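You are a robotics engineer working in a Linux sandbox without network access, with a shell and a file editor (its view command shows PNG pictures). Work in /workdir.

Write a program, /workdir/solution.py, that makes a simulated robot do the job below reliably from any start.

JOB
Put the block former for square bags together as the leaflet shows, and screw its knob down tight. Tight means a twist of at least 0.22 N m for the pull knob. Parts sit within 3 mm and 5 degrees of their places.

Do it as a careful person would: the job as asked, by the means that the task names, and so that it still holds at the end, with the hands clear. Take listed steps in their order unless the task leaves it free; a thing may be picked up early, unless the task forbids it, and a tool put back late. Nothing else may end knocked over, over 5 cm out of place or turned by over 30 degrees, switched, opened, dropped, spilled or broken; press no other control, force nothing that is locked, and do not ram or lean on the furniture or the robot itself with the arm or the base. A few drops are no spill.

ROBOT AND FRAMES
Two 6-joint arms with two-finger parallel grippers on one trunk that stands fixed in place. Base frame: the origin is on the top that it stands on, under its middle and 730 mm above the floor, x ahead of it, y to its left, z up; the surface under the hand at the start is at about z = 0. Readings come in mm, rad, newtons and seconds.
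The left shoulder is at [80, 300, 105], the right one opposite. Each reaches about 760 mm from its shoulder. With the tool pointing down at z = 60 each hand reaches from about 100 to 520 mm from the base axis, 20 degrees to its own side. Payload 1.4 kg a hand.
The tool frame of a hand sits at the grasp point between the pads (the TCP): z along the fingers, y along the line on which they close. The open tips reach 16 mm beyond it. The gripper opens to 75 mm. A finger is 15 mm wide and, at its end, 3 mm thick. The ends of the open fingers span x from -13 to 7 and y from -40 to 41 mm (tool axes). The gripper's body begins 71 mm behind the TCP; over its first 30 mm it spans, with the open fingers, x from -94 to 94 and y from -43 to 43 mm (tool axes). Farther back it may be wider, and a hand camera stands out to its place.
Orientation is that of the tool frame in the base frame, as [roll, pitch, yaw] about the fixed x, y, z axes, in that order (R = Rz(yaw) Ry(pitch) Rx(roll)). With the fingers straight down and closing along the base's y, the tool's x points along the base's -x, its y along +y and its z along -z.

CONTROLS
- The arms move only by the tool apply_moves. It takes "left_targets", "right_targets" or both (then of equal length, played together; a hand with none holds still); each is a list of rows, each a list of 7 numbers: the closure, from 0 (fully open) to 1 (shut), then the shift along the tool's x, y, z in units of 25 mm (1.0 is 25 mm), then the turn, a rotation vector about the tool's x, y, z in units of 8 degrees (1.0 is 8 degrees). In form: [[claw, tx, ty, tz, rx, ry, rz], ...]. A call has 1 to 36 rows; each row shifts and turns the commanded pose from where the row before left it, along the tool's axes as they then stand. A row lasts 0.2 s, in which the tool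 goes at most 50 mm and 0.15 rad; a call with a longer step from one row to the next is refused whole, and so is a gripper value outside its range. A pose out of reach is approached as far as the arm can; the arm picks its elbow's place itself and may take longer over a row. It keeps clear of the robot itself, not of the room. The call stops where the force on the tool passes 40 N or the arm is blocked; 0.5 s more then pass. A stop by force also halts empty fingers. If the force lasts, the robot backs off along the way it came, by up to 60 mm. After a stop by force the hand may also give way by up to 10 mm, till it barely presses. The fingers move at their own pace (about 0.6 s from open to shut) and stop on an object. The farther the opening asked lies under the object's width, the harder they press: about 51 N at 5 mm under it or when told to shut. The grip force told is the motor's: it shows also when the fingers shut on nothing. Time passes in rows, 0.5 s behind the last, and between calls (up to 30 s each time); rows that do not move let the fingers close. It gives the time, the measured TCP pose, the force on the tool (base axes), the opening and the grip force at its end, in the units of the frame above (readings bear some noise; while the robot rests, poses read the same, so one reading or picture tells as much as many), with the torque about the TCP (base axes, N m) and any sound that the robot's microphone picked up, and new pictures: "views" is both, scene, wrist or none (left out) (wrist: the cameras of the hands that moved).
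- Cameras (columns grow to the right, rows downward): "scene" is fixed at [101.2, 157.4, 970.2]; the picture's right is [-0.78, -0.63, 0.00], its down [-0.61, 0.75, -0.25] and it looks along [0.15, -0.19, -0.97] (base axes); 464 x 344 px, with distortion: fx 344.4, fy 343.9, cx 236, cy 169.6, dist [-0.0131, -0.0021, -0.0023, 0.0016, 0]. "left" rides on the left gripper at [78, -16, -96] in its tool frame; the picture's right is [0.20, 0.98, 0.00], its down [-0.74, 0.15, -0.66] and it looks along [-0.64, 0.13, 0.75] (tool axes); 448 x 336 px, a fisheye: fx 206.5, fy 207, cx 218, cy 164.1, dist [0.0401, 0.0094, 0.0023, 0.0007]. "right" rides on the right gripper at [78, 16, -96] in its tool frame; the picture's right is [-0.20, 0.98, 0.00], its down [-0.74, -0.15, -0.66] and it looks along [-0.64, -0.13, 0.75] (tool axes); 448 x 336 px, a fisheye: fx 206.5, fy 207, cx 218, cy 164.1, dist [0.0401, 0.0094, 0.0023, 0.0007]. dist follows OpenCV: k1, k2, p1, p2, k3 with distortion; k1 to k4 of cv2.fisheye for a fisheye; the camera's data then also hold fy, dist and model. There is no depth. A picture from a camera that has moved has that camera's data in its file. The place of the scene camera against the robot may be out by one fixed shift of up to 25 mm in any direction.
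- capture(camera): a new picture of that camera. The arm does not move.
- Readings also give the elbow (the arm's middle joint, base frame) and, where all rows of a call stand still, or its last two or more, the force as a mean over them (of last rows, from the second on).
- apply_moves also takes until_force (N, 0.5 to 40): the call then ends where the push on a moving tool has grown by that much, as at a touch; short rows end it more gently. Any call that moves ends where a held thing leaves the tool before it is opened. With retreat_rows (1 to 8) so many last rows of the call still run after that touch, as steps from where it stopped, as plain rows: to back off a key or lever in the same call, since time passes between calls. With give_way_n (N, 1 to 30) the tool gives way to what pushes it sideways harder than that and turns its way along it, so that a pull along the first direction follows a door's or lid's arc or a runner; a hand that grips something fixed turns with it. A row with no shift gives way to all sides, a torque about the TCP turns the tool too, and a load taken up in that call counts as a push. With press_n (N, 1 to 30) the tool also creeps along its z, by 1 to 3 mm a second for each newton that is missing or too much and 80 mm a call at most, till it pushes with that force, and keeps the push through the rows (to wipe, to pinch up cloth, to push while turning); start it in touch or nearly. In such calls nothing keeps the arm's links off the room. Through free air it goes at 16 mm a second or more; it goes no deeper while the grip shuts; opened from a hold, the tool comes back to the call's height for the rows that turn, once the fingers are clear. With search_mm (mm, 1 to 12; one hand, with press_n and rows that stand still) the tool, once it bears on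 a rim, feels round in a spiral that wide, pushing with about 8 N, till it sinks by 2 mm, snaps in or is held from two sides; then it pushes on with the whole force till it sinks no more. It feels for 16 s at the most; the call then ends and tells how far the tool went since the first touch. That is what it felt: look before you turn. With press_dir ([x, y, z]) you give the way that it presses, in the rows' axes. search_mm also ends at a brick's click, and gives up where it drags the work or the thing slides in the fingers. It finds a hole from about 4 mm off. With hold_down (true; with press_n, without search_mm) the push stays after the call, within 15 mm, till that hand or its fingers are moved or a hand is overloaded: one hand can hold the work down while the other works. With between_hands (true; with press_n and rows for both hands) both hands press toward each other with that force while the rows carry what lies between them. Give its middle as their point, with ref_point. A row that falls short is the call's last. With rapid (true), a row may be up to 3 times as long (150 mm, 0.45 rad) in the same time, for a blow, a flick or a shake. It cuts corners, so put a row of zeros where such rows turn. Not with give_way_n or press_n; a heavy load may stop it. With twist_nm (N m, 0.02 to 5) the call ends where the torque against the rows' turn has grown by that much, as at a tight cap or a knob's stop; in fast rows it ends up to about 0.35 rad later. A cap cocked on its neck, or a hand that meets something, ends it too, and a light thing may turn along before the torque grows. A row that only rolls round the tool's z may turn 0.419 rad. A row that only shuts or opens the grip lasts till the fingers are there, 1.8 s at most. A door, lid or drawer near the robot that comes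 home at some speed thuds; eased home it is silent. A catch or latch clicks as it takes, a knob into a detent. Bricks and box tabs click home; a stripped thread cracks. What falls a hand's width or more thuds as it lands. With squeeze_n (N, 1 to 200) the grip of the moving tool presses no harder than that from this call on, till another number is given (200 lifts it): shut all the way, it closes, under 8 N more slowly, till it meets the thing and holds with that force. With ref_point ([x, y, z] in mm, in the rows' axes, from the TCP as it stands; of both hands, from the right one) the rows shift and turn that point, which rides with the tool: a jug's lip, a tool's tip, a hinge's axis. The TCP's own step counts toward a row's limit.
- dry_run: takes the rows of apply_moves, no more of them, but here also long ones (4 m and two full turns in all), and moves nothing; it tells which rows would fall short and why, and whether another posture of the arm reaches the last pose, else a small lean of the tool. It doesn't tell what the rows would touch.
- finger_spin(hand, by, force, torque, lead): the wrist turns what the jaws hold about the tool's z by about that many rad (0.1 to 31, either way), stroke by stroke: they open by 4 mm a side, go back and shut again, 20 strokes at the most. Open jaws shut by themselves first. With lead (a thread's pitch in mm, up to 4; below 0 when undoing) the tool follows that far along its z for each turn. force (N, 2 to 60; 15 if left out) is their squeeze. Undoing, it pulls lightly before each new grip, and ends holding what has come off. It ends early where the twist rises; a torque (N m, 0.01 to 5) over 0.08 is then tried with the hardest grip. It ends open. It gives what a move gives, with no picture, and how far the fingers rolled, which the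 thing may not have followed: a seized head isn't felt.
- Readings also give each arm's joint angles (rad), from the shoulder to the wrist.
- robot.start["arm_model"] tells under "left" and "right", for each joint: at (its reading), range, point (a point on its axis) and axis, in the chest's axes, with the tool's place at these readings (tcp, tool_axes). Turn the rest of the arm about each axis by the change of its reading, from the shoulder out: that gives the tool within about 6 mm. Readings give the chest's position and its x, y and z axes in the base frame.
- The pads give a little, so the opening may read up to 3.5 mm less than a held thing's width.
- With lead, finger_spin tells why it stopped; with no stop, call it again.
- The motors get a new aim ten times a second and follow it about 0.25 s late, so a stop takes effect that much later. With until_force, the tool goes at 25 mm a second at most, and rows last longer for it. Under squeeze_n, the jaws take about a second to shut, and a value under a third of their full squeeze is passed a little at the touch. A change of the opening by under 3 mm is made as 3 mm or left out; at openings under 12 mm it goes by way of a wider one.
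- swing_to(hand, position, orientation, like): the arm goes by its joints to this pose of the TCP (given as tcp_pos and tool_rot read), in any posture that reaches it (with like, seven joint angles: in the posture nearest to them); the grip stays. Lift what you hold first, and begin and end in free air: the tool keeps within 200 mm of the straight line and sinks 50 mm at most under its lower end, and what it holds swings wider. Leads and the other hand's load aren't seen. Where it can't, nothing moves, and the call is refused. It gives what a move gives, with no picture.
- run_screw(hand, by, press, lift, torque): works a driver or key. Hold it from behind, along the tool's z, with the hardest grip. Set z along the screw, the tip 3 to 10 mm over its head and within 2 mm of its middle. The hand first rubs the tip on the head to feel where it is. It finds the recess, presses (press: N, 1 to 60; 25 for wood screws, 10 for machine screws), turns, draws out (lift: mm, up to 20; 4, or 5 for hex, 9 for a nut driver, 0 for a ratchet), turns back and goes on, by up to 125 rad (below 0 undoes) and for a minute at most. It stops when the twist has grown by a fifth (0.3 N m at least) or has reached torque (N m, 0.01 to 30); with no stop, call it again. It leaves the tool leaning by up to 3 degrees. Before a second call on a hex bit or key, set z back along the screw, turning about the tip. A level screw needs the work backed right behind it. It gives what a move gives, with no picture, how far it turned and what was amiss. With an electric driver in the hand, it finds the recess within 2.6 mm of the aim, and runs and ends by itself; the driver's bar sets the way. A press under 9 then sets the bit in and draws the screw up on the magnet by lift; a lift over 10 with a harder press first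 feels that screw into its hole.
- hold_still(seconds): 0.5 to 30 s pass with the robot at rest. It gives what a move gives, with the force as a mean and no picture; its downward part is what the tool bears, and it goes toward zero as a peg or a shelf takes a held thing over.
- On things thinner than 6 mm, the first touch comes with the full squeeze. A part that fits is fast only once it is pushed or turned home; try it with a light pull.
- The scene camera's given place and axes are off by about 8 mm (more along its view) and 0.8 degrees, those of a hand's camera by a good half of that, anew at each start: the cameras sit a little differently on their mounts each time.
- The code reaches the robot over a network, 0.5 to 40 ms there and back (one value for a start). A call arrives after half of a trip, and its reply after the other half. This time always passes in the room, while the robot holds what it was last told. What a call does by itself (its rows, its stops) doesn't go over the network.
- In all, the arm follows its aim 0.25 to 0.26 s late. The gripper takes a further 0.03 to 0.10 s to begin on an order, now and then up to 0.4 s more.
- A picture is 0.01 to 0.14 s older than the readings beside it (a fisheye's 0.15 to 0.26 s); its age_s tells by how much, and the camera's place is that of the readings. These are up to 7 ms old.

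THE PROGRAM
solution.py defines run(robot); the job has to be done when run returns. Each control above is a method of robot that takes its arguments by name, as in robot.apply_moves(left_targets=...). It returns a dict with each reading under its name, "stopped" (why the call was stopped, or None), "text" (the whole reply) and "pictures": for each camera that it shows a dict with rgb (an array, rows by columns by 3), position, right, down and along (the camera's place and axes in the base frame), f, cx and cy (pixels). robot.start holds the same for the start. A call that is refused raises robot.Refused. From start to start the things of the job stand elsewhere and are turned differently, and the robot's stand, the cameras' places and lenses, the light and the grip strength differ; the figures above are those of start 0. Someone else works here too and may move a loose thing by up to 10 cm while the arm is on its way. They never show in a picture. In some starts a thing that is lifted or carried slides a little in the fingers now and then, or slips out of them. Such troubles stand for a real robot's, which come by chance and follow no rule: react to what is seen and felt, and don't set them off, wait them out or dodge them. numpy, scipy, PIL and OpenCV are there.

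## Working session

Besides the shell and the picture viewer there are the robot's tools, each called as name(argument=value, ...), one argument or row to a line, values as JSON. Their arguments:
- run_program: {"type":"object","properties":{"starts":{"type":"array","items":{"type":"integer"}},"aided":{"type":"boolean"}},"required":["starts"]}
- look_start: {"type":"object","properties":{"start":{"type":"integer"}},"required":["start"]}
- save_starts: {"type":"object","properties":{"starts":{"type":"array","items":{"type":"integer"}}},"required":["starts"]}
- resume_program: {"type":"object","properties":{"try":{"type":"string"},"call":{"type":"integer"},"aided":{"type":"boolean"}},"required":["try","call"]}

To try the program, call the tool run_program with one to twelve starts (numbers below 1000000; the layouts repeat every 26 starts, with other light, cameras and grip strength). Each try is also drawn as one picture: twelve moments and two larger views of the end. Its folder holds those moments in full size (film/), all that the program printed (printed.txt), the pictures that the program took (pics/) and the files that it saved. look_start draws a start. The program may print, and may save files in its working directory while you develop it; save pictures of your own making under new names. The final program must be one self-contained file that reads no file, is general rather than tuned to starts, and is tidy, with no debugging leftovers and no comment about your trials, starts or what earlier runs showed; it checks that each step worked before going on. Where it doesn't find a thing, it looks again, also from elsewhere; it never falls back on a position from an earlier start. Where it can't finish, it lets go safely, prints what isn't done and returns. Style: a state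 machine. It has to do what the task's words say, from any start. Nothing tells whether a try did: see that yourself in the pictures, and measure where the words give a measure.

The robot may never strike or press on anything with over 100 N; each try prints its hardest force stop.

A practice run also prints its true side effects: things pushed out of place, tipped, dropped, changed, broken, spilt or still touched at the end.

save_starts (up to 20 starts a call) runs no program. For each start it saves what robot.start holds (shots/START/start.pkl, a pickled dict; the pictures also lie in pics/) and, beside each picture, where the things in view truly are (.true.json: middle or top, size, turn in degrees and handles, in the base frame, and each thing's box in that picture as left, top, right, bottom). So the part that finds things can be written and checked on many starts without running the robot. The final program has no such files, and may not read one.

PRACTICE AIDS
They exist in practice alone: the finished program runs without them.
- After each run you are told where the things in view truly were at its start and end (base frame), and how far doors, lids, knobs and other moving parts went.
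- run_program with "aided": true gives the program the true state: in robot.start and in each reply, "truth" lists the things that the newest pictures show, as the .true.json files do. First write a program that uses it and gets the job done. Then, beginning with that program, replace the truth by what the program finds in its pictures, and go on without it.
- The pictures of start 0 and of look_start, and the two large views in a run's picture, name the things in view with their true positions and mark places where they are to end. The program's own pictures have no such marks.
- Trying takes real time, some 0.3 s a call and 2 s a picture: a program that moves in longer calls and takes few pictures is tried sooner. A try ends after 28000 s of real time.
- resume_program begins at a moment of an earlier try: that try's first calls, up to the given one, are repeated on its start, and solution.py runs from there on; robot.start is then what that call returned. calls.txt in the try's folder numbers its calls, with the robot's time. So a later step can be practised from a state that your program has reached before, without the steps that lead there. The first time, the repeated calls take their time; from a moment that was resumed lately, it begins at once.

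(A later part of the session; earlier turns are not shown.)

```bash
cd /workdir && cat src/a_geometry.py src/c_kinematics.py src/e_belief.py src/f_arm.py
```

```text
import collections
import functools
import itertools

import cv2
import numpy as np
from scipy.sparse.csgraph import dijkstra
from scipy.spatial import ConvexHull
from scipy.spatial.distance import cdist
from scipy.spatial.transform import Rotation

# ----------------------------------------------------------------------------
# Rigid poses, as 4 x 4 matrices in mm
# ----------------------------------------------------------------------------
DEG = np.pi / 180
UP = np.array([0.0, 0.0, 1.0])


def rotation(vector):
    angle = np.sqrt(vector[0] ** 2 + vector[1] ** 2 + vector[2] ** 2)
    if angle < 1e-12:
        return np.eye(3)
    x, y, z = np.asarray(vector) / angle
    cross = np.array([[0, -z, y], [z, 0, -x], [-y, x, 0]])
    return np.eye(3) + np.sin(angle) * cross + (1 - np.cos(angle)) * cross @ cross


def rotation_vector(matrix):
    axis = 0.5 * np.array([matrix[2, 1] - matrix[1, 2], matrix[0, 2] - matrix[2, 0],
                           matrix[1, 0] - matrix[0, 1]])
    sine, cosine = np.sqrt(axis @ axis), 0.5 * (np.trace(matrix) - 1)
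    if cosine < -0.99:
        return Rotation.from_matrix(matrix).as_rotvec()
    return axis if sine < 1e-9 else axis * np.arctan2(sine, cosine) / sine


def pose(position=(0, 0, 0), matrix=None):
    result = np.eye(4)
    result[:3, 3] = position
    if matrix is not None:
        result[:3, :3] = matrix
    return result


def shift(x=0.0, y=0.0, z=0.0):
    return pose((x, y, z))


def turn(x=0.0, y=0.0, z=0.0):
    return pose(matrix=rotation((x, y, z)))


def upright(x, y, yaw, z=0.0):
    return pose((x, y, z), rotation((0, 0, yaw)))


def inverse(frame):
    return pose(-frame[:3, :3].T @ frame[:3, 3], frame[:3, :3].T)


def carry(frame, points):
    """Points taken into a frame, or one point into each of several frames."""
    return np.asarray(points) @ frame[..., :3, :3].swapaxes(-1, -2) + frame[..., :3, 3]


def nudge(step):
    """The pose of a small step: three shifts, then a rotation vector."""
    return pose(step[:3], rotation(step[3:]))


def step_between(first, second):
    """The step, in the axes of the first pose, that leads to the second."""
    relative = inverse(first) @ second
    return np.r_[relative[:3, 3], rotation_vector(relative[:3, :3])]


def yaw_of(frame):
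    return np.arctan2(frame[1, 0], frame[0, 0])


def wrap(angle, period=2 * np.pi):
    return (angle + period / 2) % period - period / 2


def length(vector):
    return float(np.linalg.norm(vector))


def spun(frame, centre, angle, axis=UP):
    """The pose after a turn about an axis through a point."""
    return pose(centre) @ pose(matrix=rotation(angle * axis)) @ pose(-centre) @ frame
# ----------------------------------------------------------------------------
# Kinematics of one arm, as its motors read it; every function takes batches
# ----------------------------------------------------------------------------
MOVING_JOINTS = [0, 1, 3, 4, 5, 6]
FINGERS_DOWN = np.diag([-1.0, 1.0, -1.0])


def about(axis, angles):
    angles = np.asarray(angles, float)
    result = np.zeros(angles.shape + (3, 3))
    a, b = (axis + 1) % 3, (axis + 2) % 3
    result[..., axis, axis] = 1
    result[..., a, a] = result[..., b, b] = np.cos(angles)
    result[..., b, a] = np.sin(angles)
    result[..., a, b] = -np.sin(angles)
    return result


def aimed(position, heading, lean):
    """A tool pose with level jaws, whose fingers lean from straight down toward the heading."""
    return pose(position, about(2, heading) @ about(1, -lean) @ FINGERS_DOWN)


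class Chain:
    """Base turn, three parallel hinges, a side swing and a roll, measured from the arm model."""

    def __init__(self, model, chest):
        at = np.array(model['at'])[MOVING_JOINTS]
        points = np.array(model['point'])[MOVING_JOINTS] + chest
        axes = np.array(model['axis'])[MOVING_JOINTS]
        self.limits = np.array(model['range'])[MOVING_JOINTS]
        self.sign = -np.sign(axes[0, 2])
        self.base = points[0] * (1, 1, 0)
        wrist = points[5] + axes[5] * ((points[4] - points[5]) @ axes[5])
        heading = about(2, -self.sign * at[0])
        spots = [self.base, points[1], points[2], points[3], wrist]
        hinges = np.r_[0, np.cumsum(at[1:4])]
        self.links = np.array([(heading @ about(1, hinge)).T @ (end - start) * (1, 0, 1)
                               for hinge, start, end in zip(hinges, spots, spots[1:])])
        self.reach = np.zeros(3)
        self.reach = self.forward(at)[:3, :3].T @ (np.array(model['tcp']) + chest - wrist)

    def frames(self, joints):
        """Places of shoulder, elbow, wrist hinge and wrist centre; axes of the swung link and the tool."""
        joints = np.asarray(joints, float)
        heading = about(2, -self.sign * joints[..., 0])
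        hinges = np.cumsum(joints[..., 1:4], -1)
        spots = [self.base + heading @ self.links[0]]
        for index in range(3):
            spots.append(spots[-1] + (heading @ about(1, hinges[..., index])) @ self.links[index + 1])
        swung = heading @ about(1, hinges[..., 2] - np.pi) @ about(0, self.sign * (joints[..., 4] - np.pi / 2))
        return spots, swung, swung @ about(2, self.sign * joints[..., 5]) @ FINGERS_DOWN

    def forward(self, joints):
        spots, _, tool = self.frames(joints)
        result = np.zeros(tool.shape[:-2] + (4, 4))
        result[..., :3, :3], result[..., :3, 3], result[..., 3, 3] = tool, spots[3] + tool @ self.reach, 1
        return result

    def solve(self, tools):
        """Joint angles for tool poses, whatever the joints' limits; NaN where out of reach."""
        tools = np.asarray(tools, float)
        wrist = tools[..., :3, 3] - tools[..., :3, :3] @ self.reach - self.base
        heading = np.arctan2(wrist[..., 1], wrist[..., 0])
        rest = about(2, -heading) @ tools[..., :3, :3] @ FINGERS_DOWN
        swing = np.arcsin(np.clip(-rest[..., 1, 2], -1, 1))
        last = np.arctan2(rest[..., 0, 2], rest[..., 2, 2]) + np.pi
        roll = np.arctan2(rest[..., 1, 0], rest[..., 1, 1])
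        hinge = (about(2, -heading) @ wrist[..., None])[..., 0] - about(1, last) @ self.links[3] - self.links[0]
        span = np.hypot(hinge[..., 0], hinge[..., 2])
        upper, fore = np.linalg.norm(self.links[1:3], axis=1)
        slants = np.arctan2(self.links[1:3, 0], self.links[1:3, 2])
        with np.errstate(invalid='ignore'):
            bend = np.arccos((span ** 2 - upper ** 2 - fore ** 2) / (2 * upper * fore))
        first = (np.arctan2(hinge[..., 0], hinge[..., 2]) - slants[0]
                 - np.arctan2(fore * np.sin(bend), upper + fore * np.cos(bend)))
        second = bend + slants[0] - slants[1]
        return np.stack([-self.sign * heading, first, second, wrap(last - first - second),
                         np.pi / 2 + self.sign * swing, self.sign * roll], -1)

    def slack(self, joints):
        """How far, in rad, the nearest joint is from an end of its range."""
        room = np.minimum(joints - self.limits[:, 0], self.limits[:, 1] - joints).min(-1)
        return np.where(np.isnan(room), -1.0, room)

    def gravity(self, joints):
        """Rough torques of the arm's own weight about its joints, in N m."""
        (shoulder, elbow, hinge, wrist), swung, tool = self.frames(joints)
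        lumps = [(1.2, (shoulder + elbow) / 2), (1.0, (elbow + hinge) / 2), (0.85, wrist),
                 (0.7, wrist + tool @ (9.0, 0.0, 70.0))]
        across = about(2, -self.sign * np.asarray(joints)[..., 0])[..., 1]
        axes = [(shoulder, across, 0), (elbow, across, 1), (hinge, across, 2), (wrist, self.sign * swung[..., 0], 3)]
        torques = [sum((np.cross(centre - point, -9.81e-3 * mass * UP) * axis).sum(-1) for mass, centre in lumps[first:])
                   for point, axis, first in axes]
        return np.stack([0 * torques[0]] + torques + [0 * torques[0]], -1)
# ----------------------------------------------------------------------------
# One Kalman filter over the arms' calibration errors and the parts' poses
# ----------------------------------------------------------------------------
class Belief:
    """Holds the covariance; each owner keeps its own values and takes corrections."""

    def __init__(self):
        self.spread = np.zeros((0, 0))
        self.owners = []

    def enrol(self, owner, sigma):
        owner.slot = np.arange(len(self.spread), len(self.spread) + len(sigma))
        self.spread = np.pad(self.spread, (0, len(sigma)))
        self.owners.append(owner)
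        self.fade(owner.slot, 0, sigma)

    def fade(self, slot, keep, sigma):
        """Keep only a share of what is known of some values, and add this much doubt."""
        self.spread[slot] *= keep
        self.spread[:, slot] *= keep
        self.spread[slot, slot] += np.square(sigma)

    def tie(self, slot, other, slopes, sigma):
        """From now on some values follow others, within this much play."""
        self.spread[slot] = slopes @ self.spread[other]
        self.spread[:, slot] = self.spread[:, other] @ slopes.T
        self.spread[np.ix_(slot, slot)] += sigma @ sigma.T

    def foresee(self, slopes):
        return slopes @ self.spread @ slopes.T

    def update(self, slopes, information, pull):
        """Take in a measured pose, given by its information matrix and its pull on the foreseen one."""
        gain = self.spread @ slopes.T @ np.linalg.inv(np.eye(6) + information @ self.foresee(slopes))
        step = gain @ pull
        self.spread -= gain @ information @ slopes @ self.spread
        self.spread = (self.spread + self.spread.T) / 2
        for owner in self.owners:
            owner.correct(step[owner.slot])
# ----------------------------------------------------------------------------
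# An arm: where it truly is, what room it takes, and how it is moved
# ----------------------------------------------------------------------------
class Trouble(Exception):
    """A step did not work out."""


class Stopped(Trouble):
    """The robot ended a move early."""


def spread_of(mm, degrees):
    return np.r_[np.broadcast_to(mm, 3), np.broadcast_to(degrees, 3) * DEG]


STAND, OFFSET, SAG, DRIFT, MOUNT = (slice(6 * index, 6 * index + 6) for index in range(5))
ARM_DOUBT = np.r_[spread_of(4.0, 0.8), np.full(6, 1.4 * DEG), np.array([0, 0.1, 0.3, 1.2, 2.0, 0]) * DEG,
                  spread_of(0.7, 0.22), spread_of((2.6, 2.8, 4.8), 0.4)]
# Per joint, in rad: how far the command has to lead it either way, the least move that it makes
# cleanly, and the error that is not worth a move; then by how many rows it trails the shoulder
FRICTION_LEAD = np.array([[-5, -13, -20, -14, -12, -9], [5, 11, 7, 10, 12, 9]]) * 1e-3
RUN_UP = np.array([14, 14, 25, 25, 20, 20]) * 1e-3
JOINT_TOLERANCE = np.array([1.0, 1.5, 1.5, 1.5, 1.5, 5.0]) * 1e-3
SLOWNESS = np.array([0, 0, 0, 0.5, 0.4, 0.4])
STIFFNESS = np.array([80, 80, 80, 20, 20, 20])


@functools.lru_cache(maxsize=None)
def hand_balls(side, opening):
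    """Balls (x, y, z, radius) that cover the hand, fingers first."""
    balls = []
    for sign, z in itertools.product((1, -1), (14, 7, 0, -10, -22, -36, -54)):
        radius = np.interp(-z, (-14, 14, 56), (2.0, 3.6, 12.5))
        front, back = 7 - radius, np.interp(-z, (-16, 33, 56), (-6, -41, -60)) + radius
        for x in np.linspace(back, front, 3 if z > -15 else 4):
            balls.append((x, sign * (opening / 2 + radius), z, radius))
    balls += [(x, y, -80, 17) for x in (-82, -56, -30, -4) for y in (-38, -13, 13, 38)]
    toward = -16 if side == 'left' else 16
    balls += [(-44, 0, -112, 36), (10, 0, -112, 16), (35, toward / 3, -112, 15), (58, toward / 2, -112, 16),
              (85, toward, -105, 25)]
    return np.array(balls, float)


class Arm:
    def __init__(self, rig, side):
        start = rig.robot.start
        self.rig, self.side = rig, side
        self.inward = -1 if side == 'left' else 1
        self.chain = Chain(start['arm_model'][side], np.array(start['chest position']))
        self.read(start)
        self.command, self.in_step = self.told_tool, False
        self.cast = colour_cast(start['pictures'][side]['rgb'])
        self.told_mount = inverse(self.told_tool) @ Picture(start['pictures'][side], self.cast).told_pose
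        self.errors = np.zeros(len(ARM_DOUBT))
        self.looked_from = self.joints
        self.leads = collections.defaultdict(FRICTION_LEAD.copy)
        self.closure, self.load = 0.0, None
        rig.belief.enrol(self, ARM_DOUBT)

    def read(self, reply):
        turned_by = Rotation.from_euler('xyz', reply[self.side + '_tool_rot']).as_matrix()
        self.told_tool = pose(reply[self.side + '_tcp_pos'], turned_by)
        self.joints = self.chain.solve(self.told_tool)
        self.opening, self.twist = reply[self.side + '_opening'], reply[self.side + '_moment'][2]
        self.told_joints = list(reply[self.side + '_joint angles'])

    def correct(self, step):
        self.errors += step

    # Where it truly is
    def stand(self):
        return pose(self.chain.base) @ nudge(self.errors[STAND]) @ pose(-self.chain.base)

    def bend(self, joints):
        return self.errors[OFFSET] + self.errors[SAG] * self.chain.gravity(joints)

    def tool(self, joints=None):
        joints = self.joints if joints is None else joints
        return self.stand() @ self.chain.forward(joints + self.bend(joints)) @ nudge(self.errors[DRIFT])

    def mount(self):
        return self.told_mount @ nudge(self.errors[MOUNT])

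    def solve(self, tools):
        """The joint readings at which the tool truly stands in these poses."""
        true = self.chain.solve(inverse(self.stand()) @ tools @ inverse(nudge(self.errors[DRIFT])))
        return true - self.bend(true - self.bend(true))

    def slack(self, tools):
        return self.chain.slack(self.solve(tools))

    def eased(self, tool):
        """Joints for a pose, leaning it outward as little as the joints' ranges call for."""
        outward = tool[:3, 3] - self.chain.base
        axis = np.cross(outward, UP) / length(outward[:2])
        joints = self.solve(np.array([spun(tool, tool[:3, 3], lean * DEG, axis) for lean in range(0, 62, 2)]))
        return joints[np.minimum(self.chain.slack(joints), 0.06).argmax()]

    def posture(self, bearing, radius, height, lean, roll=0.0):
        """Joints for a pose given round the arm's base; bearing and roll count toward the other arm."""
        heading = self.inward * bearing * DEG
        spot = self.chain.base + (radius * np.cos(heading), radius * np.sin(heading), height)
        return self.solve(aimed(spot, heading + self.inward * roll * DEG, lean * DEG))

    def balls(self, joints, opening, load=None):
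        """Centres and radii of balls that cover hand, load, wrist and forearm, for a batch of joints."""
        (_, elbow, hinge, wrist), swung, axes = self.chain.frames(joints + self.bend(joints))
        hand = hand_balls(self.side, round(opening))
        if load is not None:
            points = carry(load.frame, load.shape.points[::len(load.shape.points) // 70])
            hand = np.vstack([hand, np.c_[points, np.ones(len(points))]])
        centres = wrist[:, None] + (hand[:, :3] + self.chain.reach) @ axes.transpose(0, 2, 1)
        links = [wrist, wrist + 58 * swung[..., 0]] + [hinge + share * (elbow - hinge) for share in (0, .25, .5, .75, 1)]
        centres = np.concatenate([centres, np.stack(links, 1)], 1)
        return carry(self.stand(), centres), np.r_[hand[:, 3], np.full(len(links), 46.0)]

    # How it is moved
    @property
    def lead(self):
        return self.leads[self.load and self.load.kind]

    def lead_for(self, way):
        return np.where(way > 0, self.lead[1], self.lead[0])

    def waypoints(self, start, end, pace):
        """A straight line in joint space, cut into rows."""
        marks = self.chain.forward(np.linspace(start, end, 9))
        steps = np.array([step_between(a, b) for a, b in zip(marks, marks[1:])])
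        count = 8 * max(np.linalg.norm(steps[:, :3], axis=1).max() / pace,
                        np.linalg.norm(steps[:, 3:], axis=1).max() / min(0.12, pace / 200))
        return list(np.linspace(start, end, max(1, int(np.ceil(count))) + 1)[1:])

    def row(self, step=np.zeros(6)):
        return [float(value) for value in np.r_[self.closure, step[:3] / 25, step[3:] / (8 * DEG)]]

    def send(self, rows, **options):
        for first in range(0, len(rows), 36):
            reply = self.rig.call('apply_moves', **{self.side + '_targets': rows[first:first + 36]}, **options)
            if reply['stopped'] or 'out of reach' in reply['text']:
                self.command, self.in_step = self.told_tool, False
                raise Stopped(f"the {self.side} arm stopped: {reply['stopped'] or 'out of reach'}")
        return reply

    def follow(self, path, pace=30.0, **options):
        """Take the command through these joint angles, with the slow wrist joints a little ahead."""
        marks = [self.chain.solve(self.command)]
        for joints in path + path[-1:]:
            marks += self.waypoints(marks[-1], joints, pace)
        ahead = marks[1:] + SLOWNESS * np.clip(np.diff(marks, axis=0), -0.03, 0.03)
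        low, high = self.chain.limits.T
        rows = []
        for tool in self.chain.forward(np.clip(ahead, low + 0.01, high - 0.01)):
            rows.append(self.row(step_between(self.command, tool)))
            self.command = tool
        return self.send(rows, **options)

    def glide(self, goal, way, learning, pace, run_up=None):
        """Command each joint as far beyond its goal as friction held it back before; way 0 leaves it at rest."""
        resting = (self.chain.solve(self.command) + self.joints + self.lead.mean(0)) / 2
        path = [] if run_up is None else [goal - run_up + self.lead_for(-way)] * 2 + [goal - run_up + self.lead_for(way)]
        self.follow([np.where(way == 0, resting, joints) for joints in path + [goal + self.lead_for(way)]], pace)
        self.lead[(way > 0).astype(int), np.arange(6)] += np.clip(goal - self.joints, -learning, learning) * (way != 0)
        np.clip(self.lead, FRICTION_LEAD - 0.03, FRICTION_LEAD + 0.03, out=self.lead)

    def miss(self, goal, point):
        """How far, in mm, a point of the tool is from its goal; height and turn count for less."""
        tool = self.tool()
        off = carry(tool, point) - carry(goal, point)
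        return max(length(off[:2]), abs(off[2]) / 2, length(step_between(tool, goal)[3:]) / DEG / 1.5)

    def settle(self, goal, tolerance, point):
        """Come down to a pose exactly: joints stick, so each try repeats the same short run from above."""
        joints = self.solve(goal)
        if self.chain.slack(joints) < 0.005:
            raise Trouble(f'a pose is out of reach for the {self.side} arm')
        run_up = 4 * (joints - self.solve(shift(z=2.5) @ goal))
        way = np.where(run_up < 0, -1, 1)
        for attempt in range(9):
            if self.miss(goal, point) < tolerance * (1 + attempt / 8):
                return
            wrong = np.abs(joints - self.joints) > JOINT_TOLERANCE
            wrong[1:4] = True
            self.glide(joints, way * wrong, 0.02, 6.0, way * np.maximum(np.abs(run_up), RUN_UP))

    def creep(self, poses, point=np.zeros(3), give=np.inf, learning=0.004, pace=6.0):
        """Go through poses one by one; False if something held the hand back by more than it may give."""
        course = carry(poses[-1], point) - carry(self.tool(), point)
        before = self.joints
        for goal in poses:
            joints = self.eased(goal)
            step, error = joints - before, joints - self.joints
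            way = np.where(np.abs(step) > 0.005, np.sign(step), np.sign(error) * (np.abs(error) > 0.005))
            self.glide(joints, way, learning, pace)
            before = joints
            if (carry(goal, point) - carry(self.tool(), point)) @ course > give * length(course):
                return False
        return True

    def sweep(self, poses, push=0.0, **options):
        """Go through closely spaced poses in one run, pushing straight down with so many newtons."""
        joints = self.solve(np.array(poses))
        if not (self.chain.slack(joints) > 0).all():
            raise Trouble(f'a pose is out of reach for the {self.side} arm')
        heights = self.chain.forward(joints[-1] + 1e-3 * np.eye(7, 6))[:, 2, 3]
        way = np.clip(np.gradient(joints, axis=0) / 0.004, -1, 1)
        friction = self.lead.mean(0) + way * (self.lead[1] - self.lead[0]) / 2
        self.follow(list(joints + friction - push * (heights[:6] - heights[6]) / STIFFNESS)[1:], 24.0, **options)

    def relax(self):
        """Stop pushing against whatever the hand has met."""
        self.follow([self.joints + self.lead.mean(0)])

    def set_opening(self, opening, **options):
        self.closure = 1 - opening / FULL_OPENING
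        self.send([self.row()] * 2, **options)

    def picture(self):
        return self.send([self.row()], views='wrist')['pictures'][self.side]

    def get_in_step(self):
        """After a stop the command is only roughly known; in free air, set it anew."""
        if not self.in_step:
            angles = Rotation.from_matrix(self.told_tool[:3, :3]).as_euler('xyz')
            self.command, self.in_step = self.told_tool, True
            self.rig.call('swing_to', hand=self.side, position=self.command[:3, 3].tolist(),
                          orientation=angles.tolist(), like=self.told_joints)


class Rig:
    def __init__(self, robot):
        self.robot, self.belief = robot, Belief()
        self.arms = [Arm(self, side) for side in ('left', 'right')]
        self.arms[0].other, self.arms[1].other = self.arms[::-1]

    def call(self, control, **arguments):
        try:
            reply = getattr(self.robot, control)(**arguments)
        except self.robot.Refused as refusal:
            raise Trouble(f'{control} was refused: {refusal}') from refusal
        for arm in self.arms:
            arm.read(reply)
        return reply
```

```bash
cd /workdir && cat src/g_scene.py
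```

```text
# ----------------------------------------------------------------------------
# What is on the table, as the hand cameras show it
# ----------------------------------------------------------------------------
ON_TABLE = spread_of((0, 0, 0.1), (0.05, 0.05, 0))
IN_HAND = spread_of((2.0, 0.5, 2.0), (0.7, 2.0, 0.7))
TABLE_CELLS = np.stack(np.meshgrid(np.arange(-100, 900, 10.0), np.arange(-800, 800, 10.0), 0.0, indexing='ij'), -1)[:, :, 0]
CLUTTER_HEIGHT = 42.0


def doubt_on_table(mm, degrees):
    return ON_TABLE + spread_of((mm, mm, 0), (0, 0, degrees))


def both(matrix):
    return np.kron(np.eye(2), matrix)


def footprint_gap(shape, frame, points):
    """How far, seen from above, points lie outside a shape's bounding box."""
    local = carry(inverse(frame), points * (1, 1, 0) + UP * carry(frame, shape.centre)[2])
    return np.linalg.norm(np.maximum(np.maximum(shape.low - local, local - shape.high), 0), axis=-1)


class Part:
    """A part whose pose is kept in the base frame, or in the tool frame of the arm that holds it."""

    def __init__(self, kind, frame):
        self.kind, self.shape, self.frame = kind, SHAPES[kind], frame
        self.holder, self.seat = None, None
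        self.trust, self.nearest, self.sight, self.match = 0, np.inf, None, None

    def correct(self, step):
        self.frame = pose(self.frame[:3, 3] + step[:3], rotation(step[3:]) @ self.frame[:3, :3])

    def where(self):
        return self.frame if self.holder is None else self.holder.tool() @ self.frame

    def middle(self):
        return carry(self.where(), self.shape.centre)


class Sight(Picture):
    """A picture from a hand camera, with the arm's joints at that moment."""

    def __init__(self, arm, data):
        super().__init__(data, arm.cast)
        self.arm, self.joints = arm, arm.joints
        self.explanations, self.former_missed = {}, False
        self.hand = hand_shape(round(arm.opening * 2) / 2)
        self.hand_depth = self.depth_map([self.own_hand()])
        self.open_view = self.usable & (cv2.dilate(np.isfinite(self.hand_depth).astype(np.uint8), np.ones((5, 5))) == 0)

    def camera(self):
        return self.arm.tool(self.joints) @ self.arm.mount()

    def own_hand(self):
        return self.hand, inverse(self.arm.mount())

    def frame_of(self, part):
        if part.holder is self.arm:
            return inverse(self.arm.mount()) @ part.frame
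        return inverse(self.camera()) @ part.where()

    def camera_slopes(self):
        """How the camera moves, in its own axes, with each of the arm's errors."""
        camera, errors, slopes = self.camera(), self.arm.errors, []
        for index in range(len(errors)):
            errors[index] += 1e-4
            slopes.append(step_between(camera, self.camera()) / 1e-4)
            errors[index] -= 1e-4
        return np.array(slopes).T

    def slopes(self, frame, camera_slopes, part=None, in_hand=False):
        """How a thing seen at this pose moves, in its own axes, with all that the filter estimates."""
        slopes = np.zeros((6, len(self.arm.rig.belief.spread)))
        moved = np.vstack([camera_slopes[:3] + np.cross(camera_slopes[3:].T, frame[:3, 3]).T, camera_slopes[3:]])
        used = MOUNT if in_hand else slice(None)
        slopes[:, self.arm.slot[used]] = -(both(frame[:3, :3].T) @ moved)[:, used]
        if part is not None:
            slopes[:, part.slot] = both(part.frame[:3, :3].T)
        return slopes

    def patches(self, kind, ignored=False):
        """Area and middle of each patch that has a part's colour."""
        mask = np.uint8((self.shares[kind] > 0.5) & self.open_view & np.logical_not(ignored))
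        _, _, stats, centres = cv2.connectedComponentsWithStats(cv2.morphologyEx(mask, cv2.MORPH_OPEN, np.ones((3, 3))))
        return [(area, tuple(centre.round())) for area, centre in zip(stats[1:, cv2.CC_STAT_AREA], centres[1:]) if area > 30]

    def overlay(self, kind, frame, hidden, reach):
        """Slide a part's silhouette over its colour: best score, its pixel shift, and the share in view."""
        window, depth = self.silhouette(SHAPES[kind], frame, reach + 4)
        body = np.isfinite(depth)
        if body.sum() < 12:
            return 0.0, np.zeros(2), 0.0
        ring = (cv2.dilate(body.astype(np.uint8), np.ones((7, 7))) > 0) & ~body
        if kind == 'sole':
            body[body] = carry(inverse(frame), self.pixel_rays[window][body] * depth[body, None])[:, 2] < PLATE_HEIGHT + 1
        body = cv2.erode(body.astype(np.uint8), np.ones((3, 3))) > 0
        shown = self.usable[window] & (hidden[window] > np.where(np.isfinite(depth), depth, depth.min()) - 2)
        own, table = self.shares[kind][window], self.shares['table'][window]
        scores = sum(cv2.matchTemplate(np.pad(gain * shown, reach).astype(np.float32), mask.astype(np.float32), cv2.TM_CCORR)
                     for gain, mask in ((1.25 * own - 0.75 * table - 0.25, body), (-0.6 * own, ring)))
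        row, column = np.unravel_index(scores.argmax(), scores.shape)
        return scores.max(), np.array([column, row]) - reach, (body & shown).sum()

    def locate(self, kind, guesses, spread, others, tries=1, slide=True):
        """The best match for a part, starting from those of the guessed poses that fit its colour best."""
        shape = SHAPES[kind]
        hidden = np.minimum(self.hand_depth, self.depth_map(others, self.window(shape, guesses[0], 60)))
        starts = []
        for guess in guesses:
            moves = np.vstack([edge_slopes(self, guess, shape.centre[None], normal[None])[0] for normal in np.eye(2)])
            doubt = moves @ spread @ moves.T
            reach = int(min(40, 3 * np.sqrt(np.trace(doubt))))
            score, moved, _ = self.overlay(kind, guess, hidden, reach * (slide and reach > 2))
            starts.append((score, guess, guess @ nudge(spread @ moves.T @ np.linalg.solve(doubt, moved))))
        starts.sort(key=lambda start: -start[0])
        reaches = (5, 3, 2, 2) if reach > 2 else (3, 2, 2)
        best = None
        for _, guess, start in starts[:tries]:
            match = Match(self, shape, guess, spread, start, others + [self.own_hand()], reaches)
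            score, _, match.area = self.overlay(kind, match.frame, hidden, 0)
            match.colour = score / max(match.area, 1)
            match.merit = match.support + 0.5 * match.colour - 0.002 * match.surprise
            if best is None or match.merit > best.merit:
                best = match
        return best


class Scene:
    def __init__(self, rig):
        self.rig, self.belief = rig, rig.belief
        self.parts, self.seated, self.sights = [], {}, []
        self.leaflet, self.wall, self.shaken = None, None, False
        self.bare = np.zeros(TABLE_CELLS.shape[:2], bool)
        self.cluttered = ~self.bare
        overview = rig.robot.start['pictures']['scene']
        self.overview = Picture(overview, colour_cast(overview['rgb']))

    def bodies(self, sight, without=None):
        """All known things but one, in the frame of a camera."""
        bodies = [(part.shape, sight.frame_of(part)) for part in self.parts if part is not without]
        if self.leaflet is not None:
            bodies.append((LEAFLET, inverse(sight.camera()) @ self.leaflet))
        other = sight.arm.other
        return bodies + [(hand_shape(round(other.opening)), inverse(sight.camera()) @ other.tool())]

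    def loose(self, kind=None):
        return [part for part in self.parts if not part.holder and not part.seat and kind in (None, part.kind)]

    def free_seats(self, kind=None):
        return [name for name, seat in SEATS.items() if name not in self.seated and kind in (None, seat.kind)]

    def missing(self):
        """The kinds of which fewer parts are known than the former needs."""
        return list(collections.Counter(seat.kind for seat in SEATS.values())
                    - collections.Counter(part.kind for part in self.parts))

    def misfit(self, name):
        """How far a seated part is from its place on the sole: mm aside, mm up, and degrees."""
        part, place = self.seated[name], self.seated['sole'].frame @ SEATS[name].place
        step = step_between(place, most_like(part.kind, part.frame, place))
        return np.array([length(step[:2]), step[2], length(step[3:]) / DEG])

    def look(self, arm, search=False):
        sight = Sight(arm, arm.picture())
        self.study(sight, search or bool(self.missing()))
        return sight

    def forget(self, part):
        self.parts = [other for other in self.parts if other is not part]
        self.seated.pop(part.seat, None)
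        part.seat = None

    def take(self, part, arm):
        """The jaws have shut on a part, which squares it up between them."""
        frame = inverse(arm.tool()) @ part.frame
        nearest = frame[:3, np.abs(frame[1, :3]).argmax()]
        square = np.cross(nearest * np.sign(nearest[1]), (0, 1, 0))
        frame = pose(matrix=rotation(square)) @ frame
        part.frame = shift(y=-carry(frame, part.shape.centre)[1]) @ frame
        self.seated.pop(part.seat, None)
        part.holder, part.seat, arm.load = arm, None, part
        self.belief.fade(part.slot, 0, 1.5 * IN_HAND)

    def let_go(self, arm, seat=None):
        """The part in the hand now rests on the table, or in the named seat."""
        part, arm.load = arm.load, None
        part.frame = shift(z=SEATS[seat].place[2, 3] if seat else 0.0) @ at_rest(part.kind, part.where())
        part.holder, part.seat, part.nearest = None, seat, np.inf
        self.belief.fade(part.slot, 0, doubt_on_table(6, 4))
        if seat:
            self.seated[seat] = part

    def jostle(self, mm, degrees):
        """The former may have been pushed as a whole, and its parts within their play."""
        self.belief.fade(self.seated['sole'].slot, 1, doubt_on_table(mm, degrees))
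        for name, seat in SEATS.items():
            if name in self.seated and seat.anchor:
                part, anchor = self.seated[name], self.seated[seat.anchor]
                place = anchor.frame @ inverse(SEATS[seat.anchor].place) @ seat.place
                step = step_between(place, most_like(part.kind, part.frame, place))
                part.frame = place @ nudge(step * (0.5, 0.5, 1, 0.5, 0.5, 1 if seat.anchor == 'sole' else 0.5))
                slopes = np.eye(6)
                slopes[:3, 3:] = np.cross(np.eye(3), part.frame[:3, 3] - anchor.frame[:3, 3]).T
                play = spread_of(seat.play[:3], (0.15, 0.15, seat.play[3]))
                self.belief.tie(part.slot, anchor.slot, slopes, both(part.frame[:3, :3]) * play)

    def table_seen(self):
        seen = np.zeros(TABLE_CELLS.shape[:2], bool)
        for sight in [self.overview] + self.sights:
            pixels = sight.project(carry(inverse(sight.camera()), TABLE_CELLS))
            seen |= sight.inside(pixels) & (sight.look_up(sight.shares['table'], pixels) > 0.7)
        return seen

    def map_table(self):
        """Where no picture shows the bare table or a known part, something else may be lying."""
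        self.bare |= self.table_seen()
        for part in self.loose():
            self.bare |= footprint_gap(part.shape, part.frame, TABLE_CELLS) < 25
        patches = cv2.morphologyEx(np.uint8(~self.bare), cv2.MORPH_OPEN, np.ones((5, 5)))
        self.cluttered = cv2.dilate(patches, np.ones((7, 7))) > 0

    def clutter_at(self, points):
        cells = np.round((points[..., :2] - TABLE_CELLS[0, 0, :2]) / 10).astype(int)
        cells = np.clip(cells, 0, np.array(self.cluttered.shape) - 1)
        return self.cluttered[cells[..., 0], cells[..., 1]]

    def measure_mount(self, sight):
        """The outline of the fingers tells how the camera sits on the hand."""
        for _ in range(2):
            hand, guess = sight.own_hand()
            slopes = sight.slopes(guess, sight.camera_slopes(), in_hand=True)
            spread = self.belief.foresee(slopes)
            starts = [shift(x, y) @ guess for x in (-4, 0, 4) for y in (-4, 0, 4)]
            match = max((Match(sight, hand, guess, spread, start, [], (6, 4, 2, 2)) for start in starts),
                        key=lambda match: match.support)
            if match.support > 0.8:
                self.belief.update(slopes, match.information, match.pull)
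                sight.hand_depth = sight.depth_map([sight.own_hand()])
                return True
        return False

    def settle_drift(self, sight):
        """The small errors that the arm's model leaves change as the arm moves on."""
        arm = sight.arm
        keep = np.exp(-0.02 - length(sight.joints - arm.looked_from) / 0.6)
        self.belief.fade(arm.slot[DRIFT], keep, ARM_DOUBT[DRIFT] * np.sqrt(1 - keep ** 2))
        arm.errors[DRIFT] *= keep
        arm.looked_from = sight.joints

    def study(self, sight, search=True):
        """Follow the known parts in a picture, then look in it for others."""
        self.settle_drift(sight)
        camera_slopes = sight.camera_slopes()
        parts = sorted(self.parts, key=lambda part: length(sight.frame_of(part)[:3, 3]))
        missed = [part for part in parts if part.holder in (None, sight.arm) and not self.follow(sight, part, camera_slopes)]
        if any(part.seat and not self.is_buried(part) for part in missed) and not self.former_in(sight):
            self.find_former(sight, camera_slopes)
            sight.former_missed = not self.former_in(sight)
        while search and self.search(sight, camera_slopes):
            pass

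    def former_in(self, sight):
        return any(part.sight is sight for part in self.seated.values() if part.kind != 'knob' and not self.is_buried(part))

    def is_buried(self, part):
        """Under its blocks only a rim of the sole shows, which mirrors the table's colour."""
        return part.seat == 'sole' and 'first filler' in self.seated

    def follow(self, sight, part, camera_slopes):
        """Correct a part's pose by a picture; False if the part should show there and does not."""
        guess, others = sight.frame_of(part), self.bodies(sight, part)
        points = carry(guess, part.shape.points[::4])
        shown = sight.inside(sight.project(points)) & (hit_distance(points, others + [sight.own_hand()], -1) > 1)
        loose = part.holder is None and part.seat is None
        if shown.mean() < (0.45 if loose else 0.1):
            return True
        slopes = sight.slopes(guess, camera_slopes, part, part.holder is not None)
        if part.holder:
            match = self.match_in_hand(sight, part, slopes, others)
        else:
            match = sight.locate(part.kind, [guess], self.belief.foresee(slopes), others, slide=not self.is_buried(part))
        coloured = match.colour > (0.3 if match.support < 0.85 else -0.05) or self.is_buried(part)
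        if match.support > 0.55 and coloured and match.surprise < 40:
            self.belief.update(slopes, match.information, match.pull_toward(guess))
            part.trust, part.sight, part.match = min(part.trust + 1, 3), sight, match
        elif loose and match.area > 60:
            gone, close = match.colour < -0.1, match.range < 330
            part.trust -= 2 * gone + close + (gone and close)
            if part.trust < 0:
                self.forget(part)
        return part.sight is sight

    def find_former(self, sight, camera_slopes):
        """The former is not where it was: look for its top part, and move the others along with that."""
        top = next(self.seated[name] for name in ('cover', 'core', 'sole') if name in self.seated)
        poses = shift(z=top.frame[2, 3]) @ resting_poses(top.kind, 15)[0]
        matches = [self.explain(sight, top.kind, patch, poses, camera_slopes) for patch in sight.patches(top.kind)]
        match = max(filter(None, matches), key=lambda match: match.merit, default=None)
        if match and match.support > 0.6 and match.colour > 0.4:
            before, seen = top.frame, most_like(top.kind, sight.camera() @ match.frame, top.frame)
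            moved = upright(*seen[:2, 3], yaw_of(seen)) @ inverse(upright(*before[:2, 3], yaw_of(before)))
            if length(seen[:3, 3] - before[:3, 3]) < 150:
                for part in self.seated.values():
                    part.frame = moved @ part.frame
                self.jostle(4.0, 3.0)
                for part in list(self.seated.values())[::-1]:
                    self.follow(sight, part, camera_slopes)

    def match_in_hand(self, sight, part, slopes, others):
        """A held part may have slid or swung between the pads."""
        to_camera, best = inverse(sight.arm.mount()), None
        down = sight.arm.tool()[:3, :3].T @ -UP * (1, 0, 1)
        across = np.cross(down, (0, 1, 0))
        for drops, sides, swings, doubt in (((0, 3, 6, 10), (0,), (0,), 1), ((-4, 0, 5, 10, 16), (-6, 0, 6), range(-24, 25, 8), 4),
                                            ((0, 8), (0,), range(-96, 97, 8), 4)):
            self.belief.fade(part.slot, 1, doubt * IN_HAND)
            guesses = [to_camera @ pose(drop * down + side * across) @ turn(y=swing * DEG) @ part.frame
                       for drop, side, swing in itertools.product(drops, sides, swings)]
            best = sight.locate(part.kind, guesses, self.belief.foresee(slopes), others, tries=4 * doubt, slide=False)
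            if best.support > 0.62:
                break
        return best

    def search(self, sight, camera_slopes):
        """Add the part that best explains a patch of colour which no known part accounts for."""
        sure = [(part.shape, sight.frame_of(part)) for part in self.parts
                if part.holder or part.seat or (part.sight is sight and part.nearest < 1.3 * part.match.range)]
        explained = cv2.dilate(np.uint8(np.isfinite(sight.depth_map(sure))), np.ones((5, 5))) > 0
        found = []
        for kind in filter(self.free_seats, SHAPES):
            for patch in sight.patches(kind, explained):
                if (kind, patch) not in sight.explanations:
                    sight.explanations[kind, patch] = self.best_explanation(sight, kind, patch, camera_slopes)
                match = sight.explanations[kind, patch]
                found += [(match.merit * match.area ** 0.2, kind, patch, match)] if match else []
        if found:
            _, kind, patch, match = max(found, key=lambda entry: entry[0])
            sight.explanations[kind, patch] = None
            self.admit(sight, kind, match, camera_slopes)
        return bool(found)

    def best_explanation(self, sight, kind, patch, camera_slopes):
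        """Parts are taken to stand until something has gone wrong; after that they may also lie."""
        ways = resting_poses(kind, 15)[:None if self.shaken else 1]
        matches = [self.explain(sight, kind, patch, poses, camera_slopes) for poses in ways]
        return max((match for match in matches if match and self.is_convincing(sight, kind, match)), default=None,
                   key=lambda match: match.merit + 0.04 * (match is matches[0]))

    def explain(self, sight, kind, patch, poses, camera_slopes):
        """The best match of a part that rests, in one of these poses, where a patch of its colour is seen."""
        camera, shape, (area, pixel) = sight.camera(), SHAPES[kind], patch
        ray = camera[:3, :3] @ sight.rays(pixel)
        bulk = carry(poses, PLATE_HEIGHT * UP if kind == 'sole' else shape.centre)
        spot = camera[:3, 3] + ray * (bulk[0, 2] - camera[2, 3]) / min(ray[2], -0.01)
        if not self.could_stand_at(spot):
            return None
        guesses = [inverse(camera) @ pose(spot - offset) @ each for each, offset in zip(poses, bulk)]
        seeming = [np.isfinite(sight.silhouette(shape, guess, 0)[1]).sum() for guess in guesses[:7:3]]
        if not 0.25 * min(seeming) < area < 2.5 * max(seeming):
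            return None
        others = [(part.shape, sight.frame_of(part)) for part in self.parts
                  if (part.sight is sight or part.holder) and length((part.middle() - spot)[:2]) > 40]
        seen = self.belief.foresee(sight.slopes(inverse(camera) @ pose(spot), camera_slopes))
        spread = np.diag(np.r_[0, 0, seen[2, 2], np.full(2, np.trace(seen[3:5, 3:5]) / 2), 0] + doubt_on_table(25, 10) ** 2)
        spread = both(poses[0, :3, :3].T) @ spread @ both(poses[0, :3, :3])
        match = sight.locate(kind, guesses, spread, others, tries=5)
        if SYMMETRY[kind] > np.pi:
            reversed_ = spun(match.frame, carry(match.frame, shape.centre), np.pi, camera[2, :3])
            match = max(match, sight.locate(kind, [reversed_], spread, others, slide=False), key=lambda match: match.merit)
        return match

    def is_convincing(self, sight, kind, match):
        """A good fit, nearly all in the picture, with table round it: the leaflet's drawings have paper."""
        if match.support < 0.62 or match.colour < 0.5:
            return False
        shape, camera = SHAPES[kind], sight.camera()
        whole = sight.inside(sight.project(carry(match.frame, shape.points))).mean()
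        middle, size, angle = cv2.minAreaRect(np.float32(carry(camera @ match.frame, shape.skeleton)[:, :2]))
        corners = at_height(cv2.boxPoints((middle, (size[0] + 20, size[1] + 20), angle)), 0)
        ring = sight.project(carry(inverse(camera), np.vstack([np.linspace(a, b, 6) for a, b in loop(corners)])))
        table, paper = [np.nansum(sight.look_up(sight.shares[name], ring)) for name in ('table', 'sole')]
        return whole > 0.75 and table > max(5, 1.5 * paper) and self.could_stand_at(np.r_[middle, 0])

    def could_stand_at(self, spot):
        robot = [(0, 0)] + [arm.chain.base[:2] for arm in self.rig.arms]
        behind = self.leaflet is not None and (np.abs(carry(inverse(self.leaflet), spot)[:2]) < (195, 80)).all()
        return (-80 < spot[0] < 820 and abs(spot[1]) < 750 and not behind
                and min(length(spot[:2] - point) for point in robot) > 75)

    def admit(self, sight, kind, match, camera_slopes):
        """Enter a newly matched part, unless one that was seen from nearer, or fits better, is in its place."""
        part = Part(kind, at_rest(kind, sight.camera() @ match.frame))
        rivals = [other for other in self.parts if length((other.middle() - part.middle())[:2]) < 30]
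        for other in rivals:
            if other.sight is sight and other.match.merit > match.merit - 0.02:
                other.nearest = min(other.nearest, other.match.range)
                return
        if any(other.holder or other.seat or other.nearest < 0.9 * match.range for other in rivals):
            return
        same = [other for other in rivals if other.kind == kind]
        before = same[0].frame if same else part.frame
        if same:
            same[0].frame, part = part.frame, same[0]
            self.belief.fade(part.slot, 0, doubt_on_table(30, 15))
        else:
            self.belief.enrol(part, doubt_on_table(30, 15))
        self.parts = [other for other in self.parts if other not in rivals] + [part]
        guess = sight.frame_of(part)
        self.belief.update(sight.slopes(guess, camera_slopes, part), match.information, match.pull_toward(guess))
        part.frame = most_like(kind, part.frame, before)
        part.trust, part.nearest, part.sight, part.match = 1, match.range, sight, match

    def find_leaflet(self, anew=False):
        """Search for the pose at which the leaflet's outline has paper inside and table outside."""
        rounds = [(35, 12 * DEG, 35)] * anew + [(12, 4 * DEG, 20), (4, 1.3 * DEG, 10)]
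        for index, (step, angle, gap) in enumerate(rounds):
            if anew and index == 0:
                axes = np.arange(200, 900, step), np.arange(-700, 700, step), np.arange(-np.pi, np.pi, angle)
            else:
                axes = [middle + size * np.arange(-4, 5) for middle, size in
                        zip((*self.leaflet[:2, 3], yaw_of(self.leaflet)), (step, step, angle))]
            poses = np.stack(np.meshgrid(*axes), -1).reshape(-1, 3)
            scores = np.concatenate([self.leaflet_scores(batch, gap) for batch in np.array_split(poses, len(poses) // 700)])
            self.leaflet = upright(*poses[scores.argmax()])
        self.find_wall()

    def find_wall(self):
        """The wall rises behind the leaflet, on the nearest line beyond which no table top is seen."""
        table = TABLE_CELLS[cv2.morphologyEx(np.uint8(self.table_seen()), cv2.MORPH_OPEN, np.ones((3, 3))) > 0]
        walls = [self.leaflet @ turn(z=angle * DEG) @ shift(y=depth) for angle in range(-14, 15, 2) for depth in range(60, 200, 8)]
        self.wall = min(walls, key=lambda wall: (wall[:3, 3] - (250, 0, 0)) @ wall[:3, 1]
                        + 2 * np.sum((table - wall[:3, 3]) @ wall[:3, 1] > 0))

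    def leaflet_scores(self, poses, gap):
        slope = (LEAFLET_RIDGE - LEAFLET_FRONT) / length(LEAFLET_RIDGE - LEAFLET_FRONT)
        across, back = np.eye(3)[:2]
        pairs = [(LEAFLET_FRONT + x * across, slope, -back) for x in np.linspace(-170, 170, 7)]
        for side in (across, -across):
            pairs += [(LEAFLET_FRONT + LEAFLET_HALF * side + distance * way, -side, side)
                      for way, distance in ((slope, 50), (slope, 110), (slope, 170), (back, 60), (back, 140))]
        face = [LEAFLET_FRONT + x * across + up * slope for x in np.linspace(-175, 175, 8) for up in (45, 80, 165, 200)]
        groups = [[edge + gap * inward for edge, inward, _ in pairs], [edge + gap * out for edge, _, out in pairs], face,
                  [LEAFLET_FRONT + x * across + up * slope for x, up in LEAFLET_YELLOW]]
        points = np.vstack(groups) @ about(2, poses[:, 2]).transpose(0, 2, 1) + (poses * (1, 1, 0))[:, None]
        scores = 0
        for sight in [self.overview] + self.sights:
            camera = sight.camera()
            pixels = sight.project(carry(inverse(camera), points))
            inside, outside, printed, spots = np.split(pixels, np.cumsum([len(group) for group in groups[:3]]), 1)
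            paper, table = sight.shares['sole'] + sight.shares['knob'], sight.shares['table']
            scores += np.nansum(np.minimum(sight.look_up(paper, inside), sight.look_up(table, outside)), 1)
            scores -= np.nansum(sight.look_up(table, inside), 1) + np.nansum(sight.look_up(table, printed), 1)
            yellow = cv2.dilate(sight.shares['cover'], np.ones((round(0.3 * gap + 3) * 2 + 1,) * 2))
            found = np.nan_to_num(sight.look_up(yellow, spots) - 0.5).sum(1)
            toward = camera[:3, 3] - points[:, -1]
            facing = (toward * (about(2, poses[:, 2]) @ np.cross(across, slope))).sum(1) / np.linalg.norm(toward, axis=1)
            scores += 8 * (facing > 0.15) * found
        return scores
```

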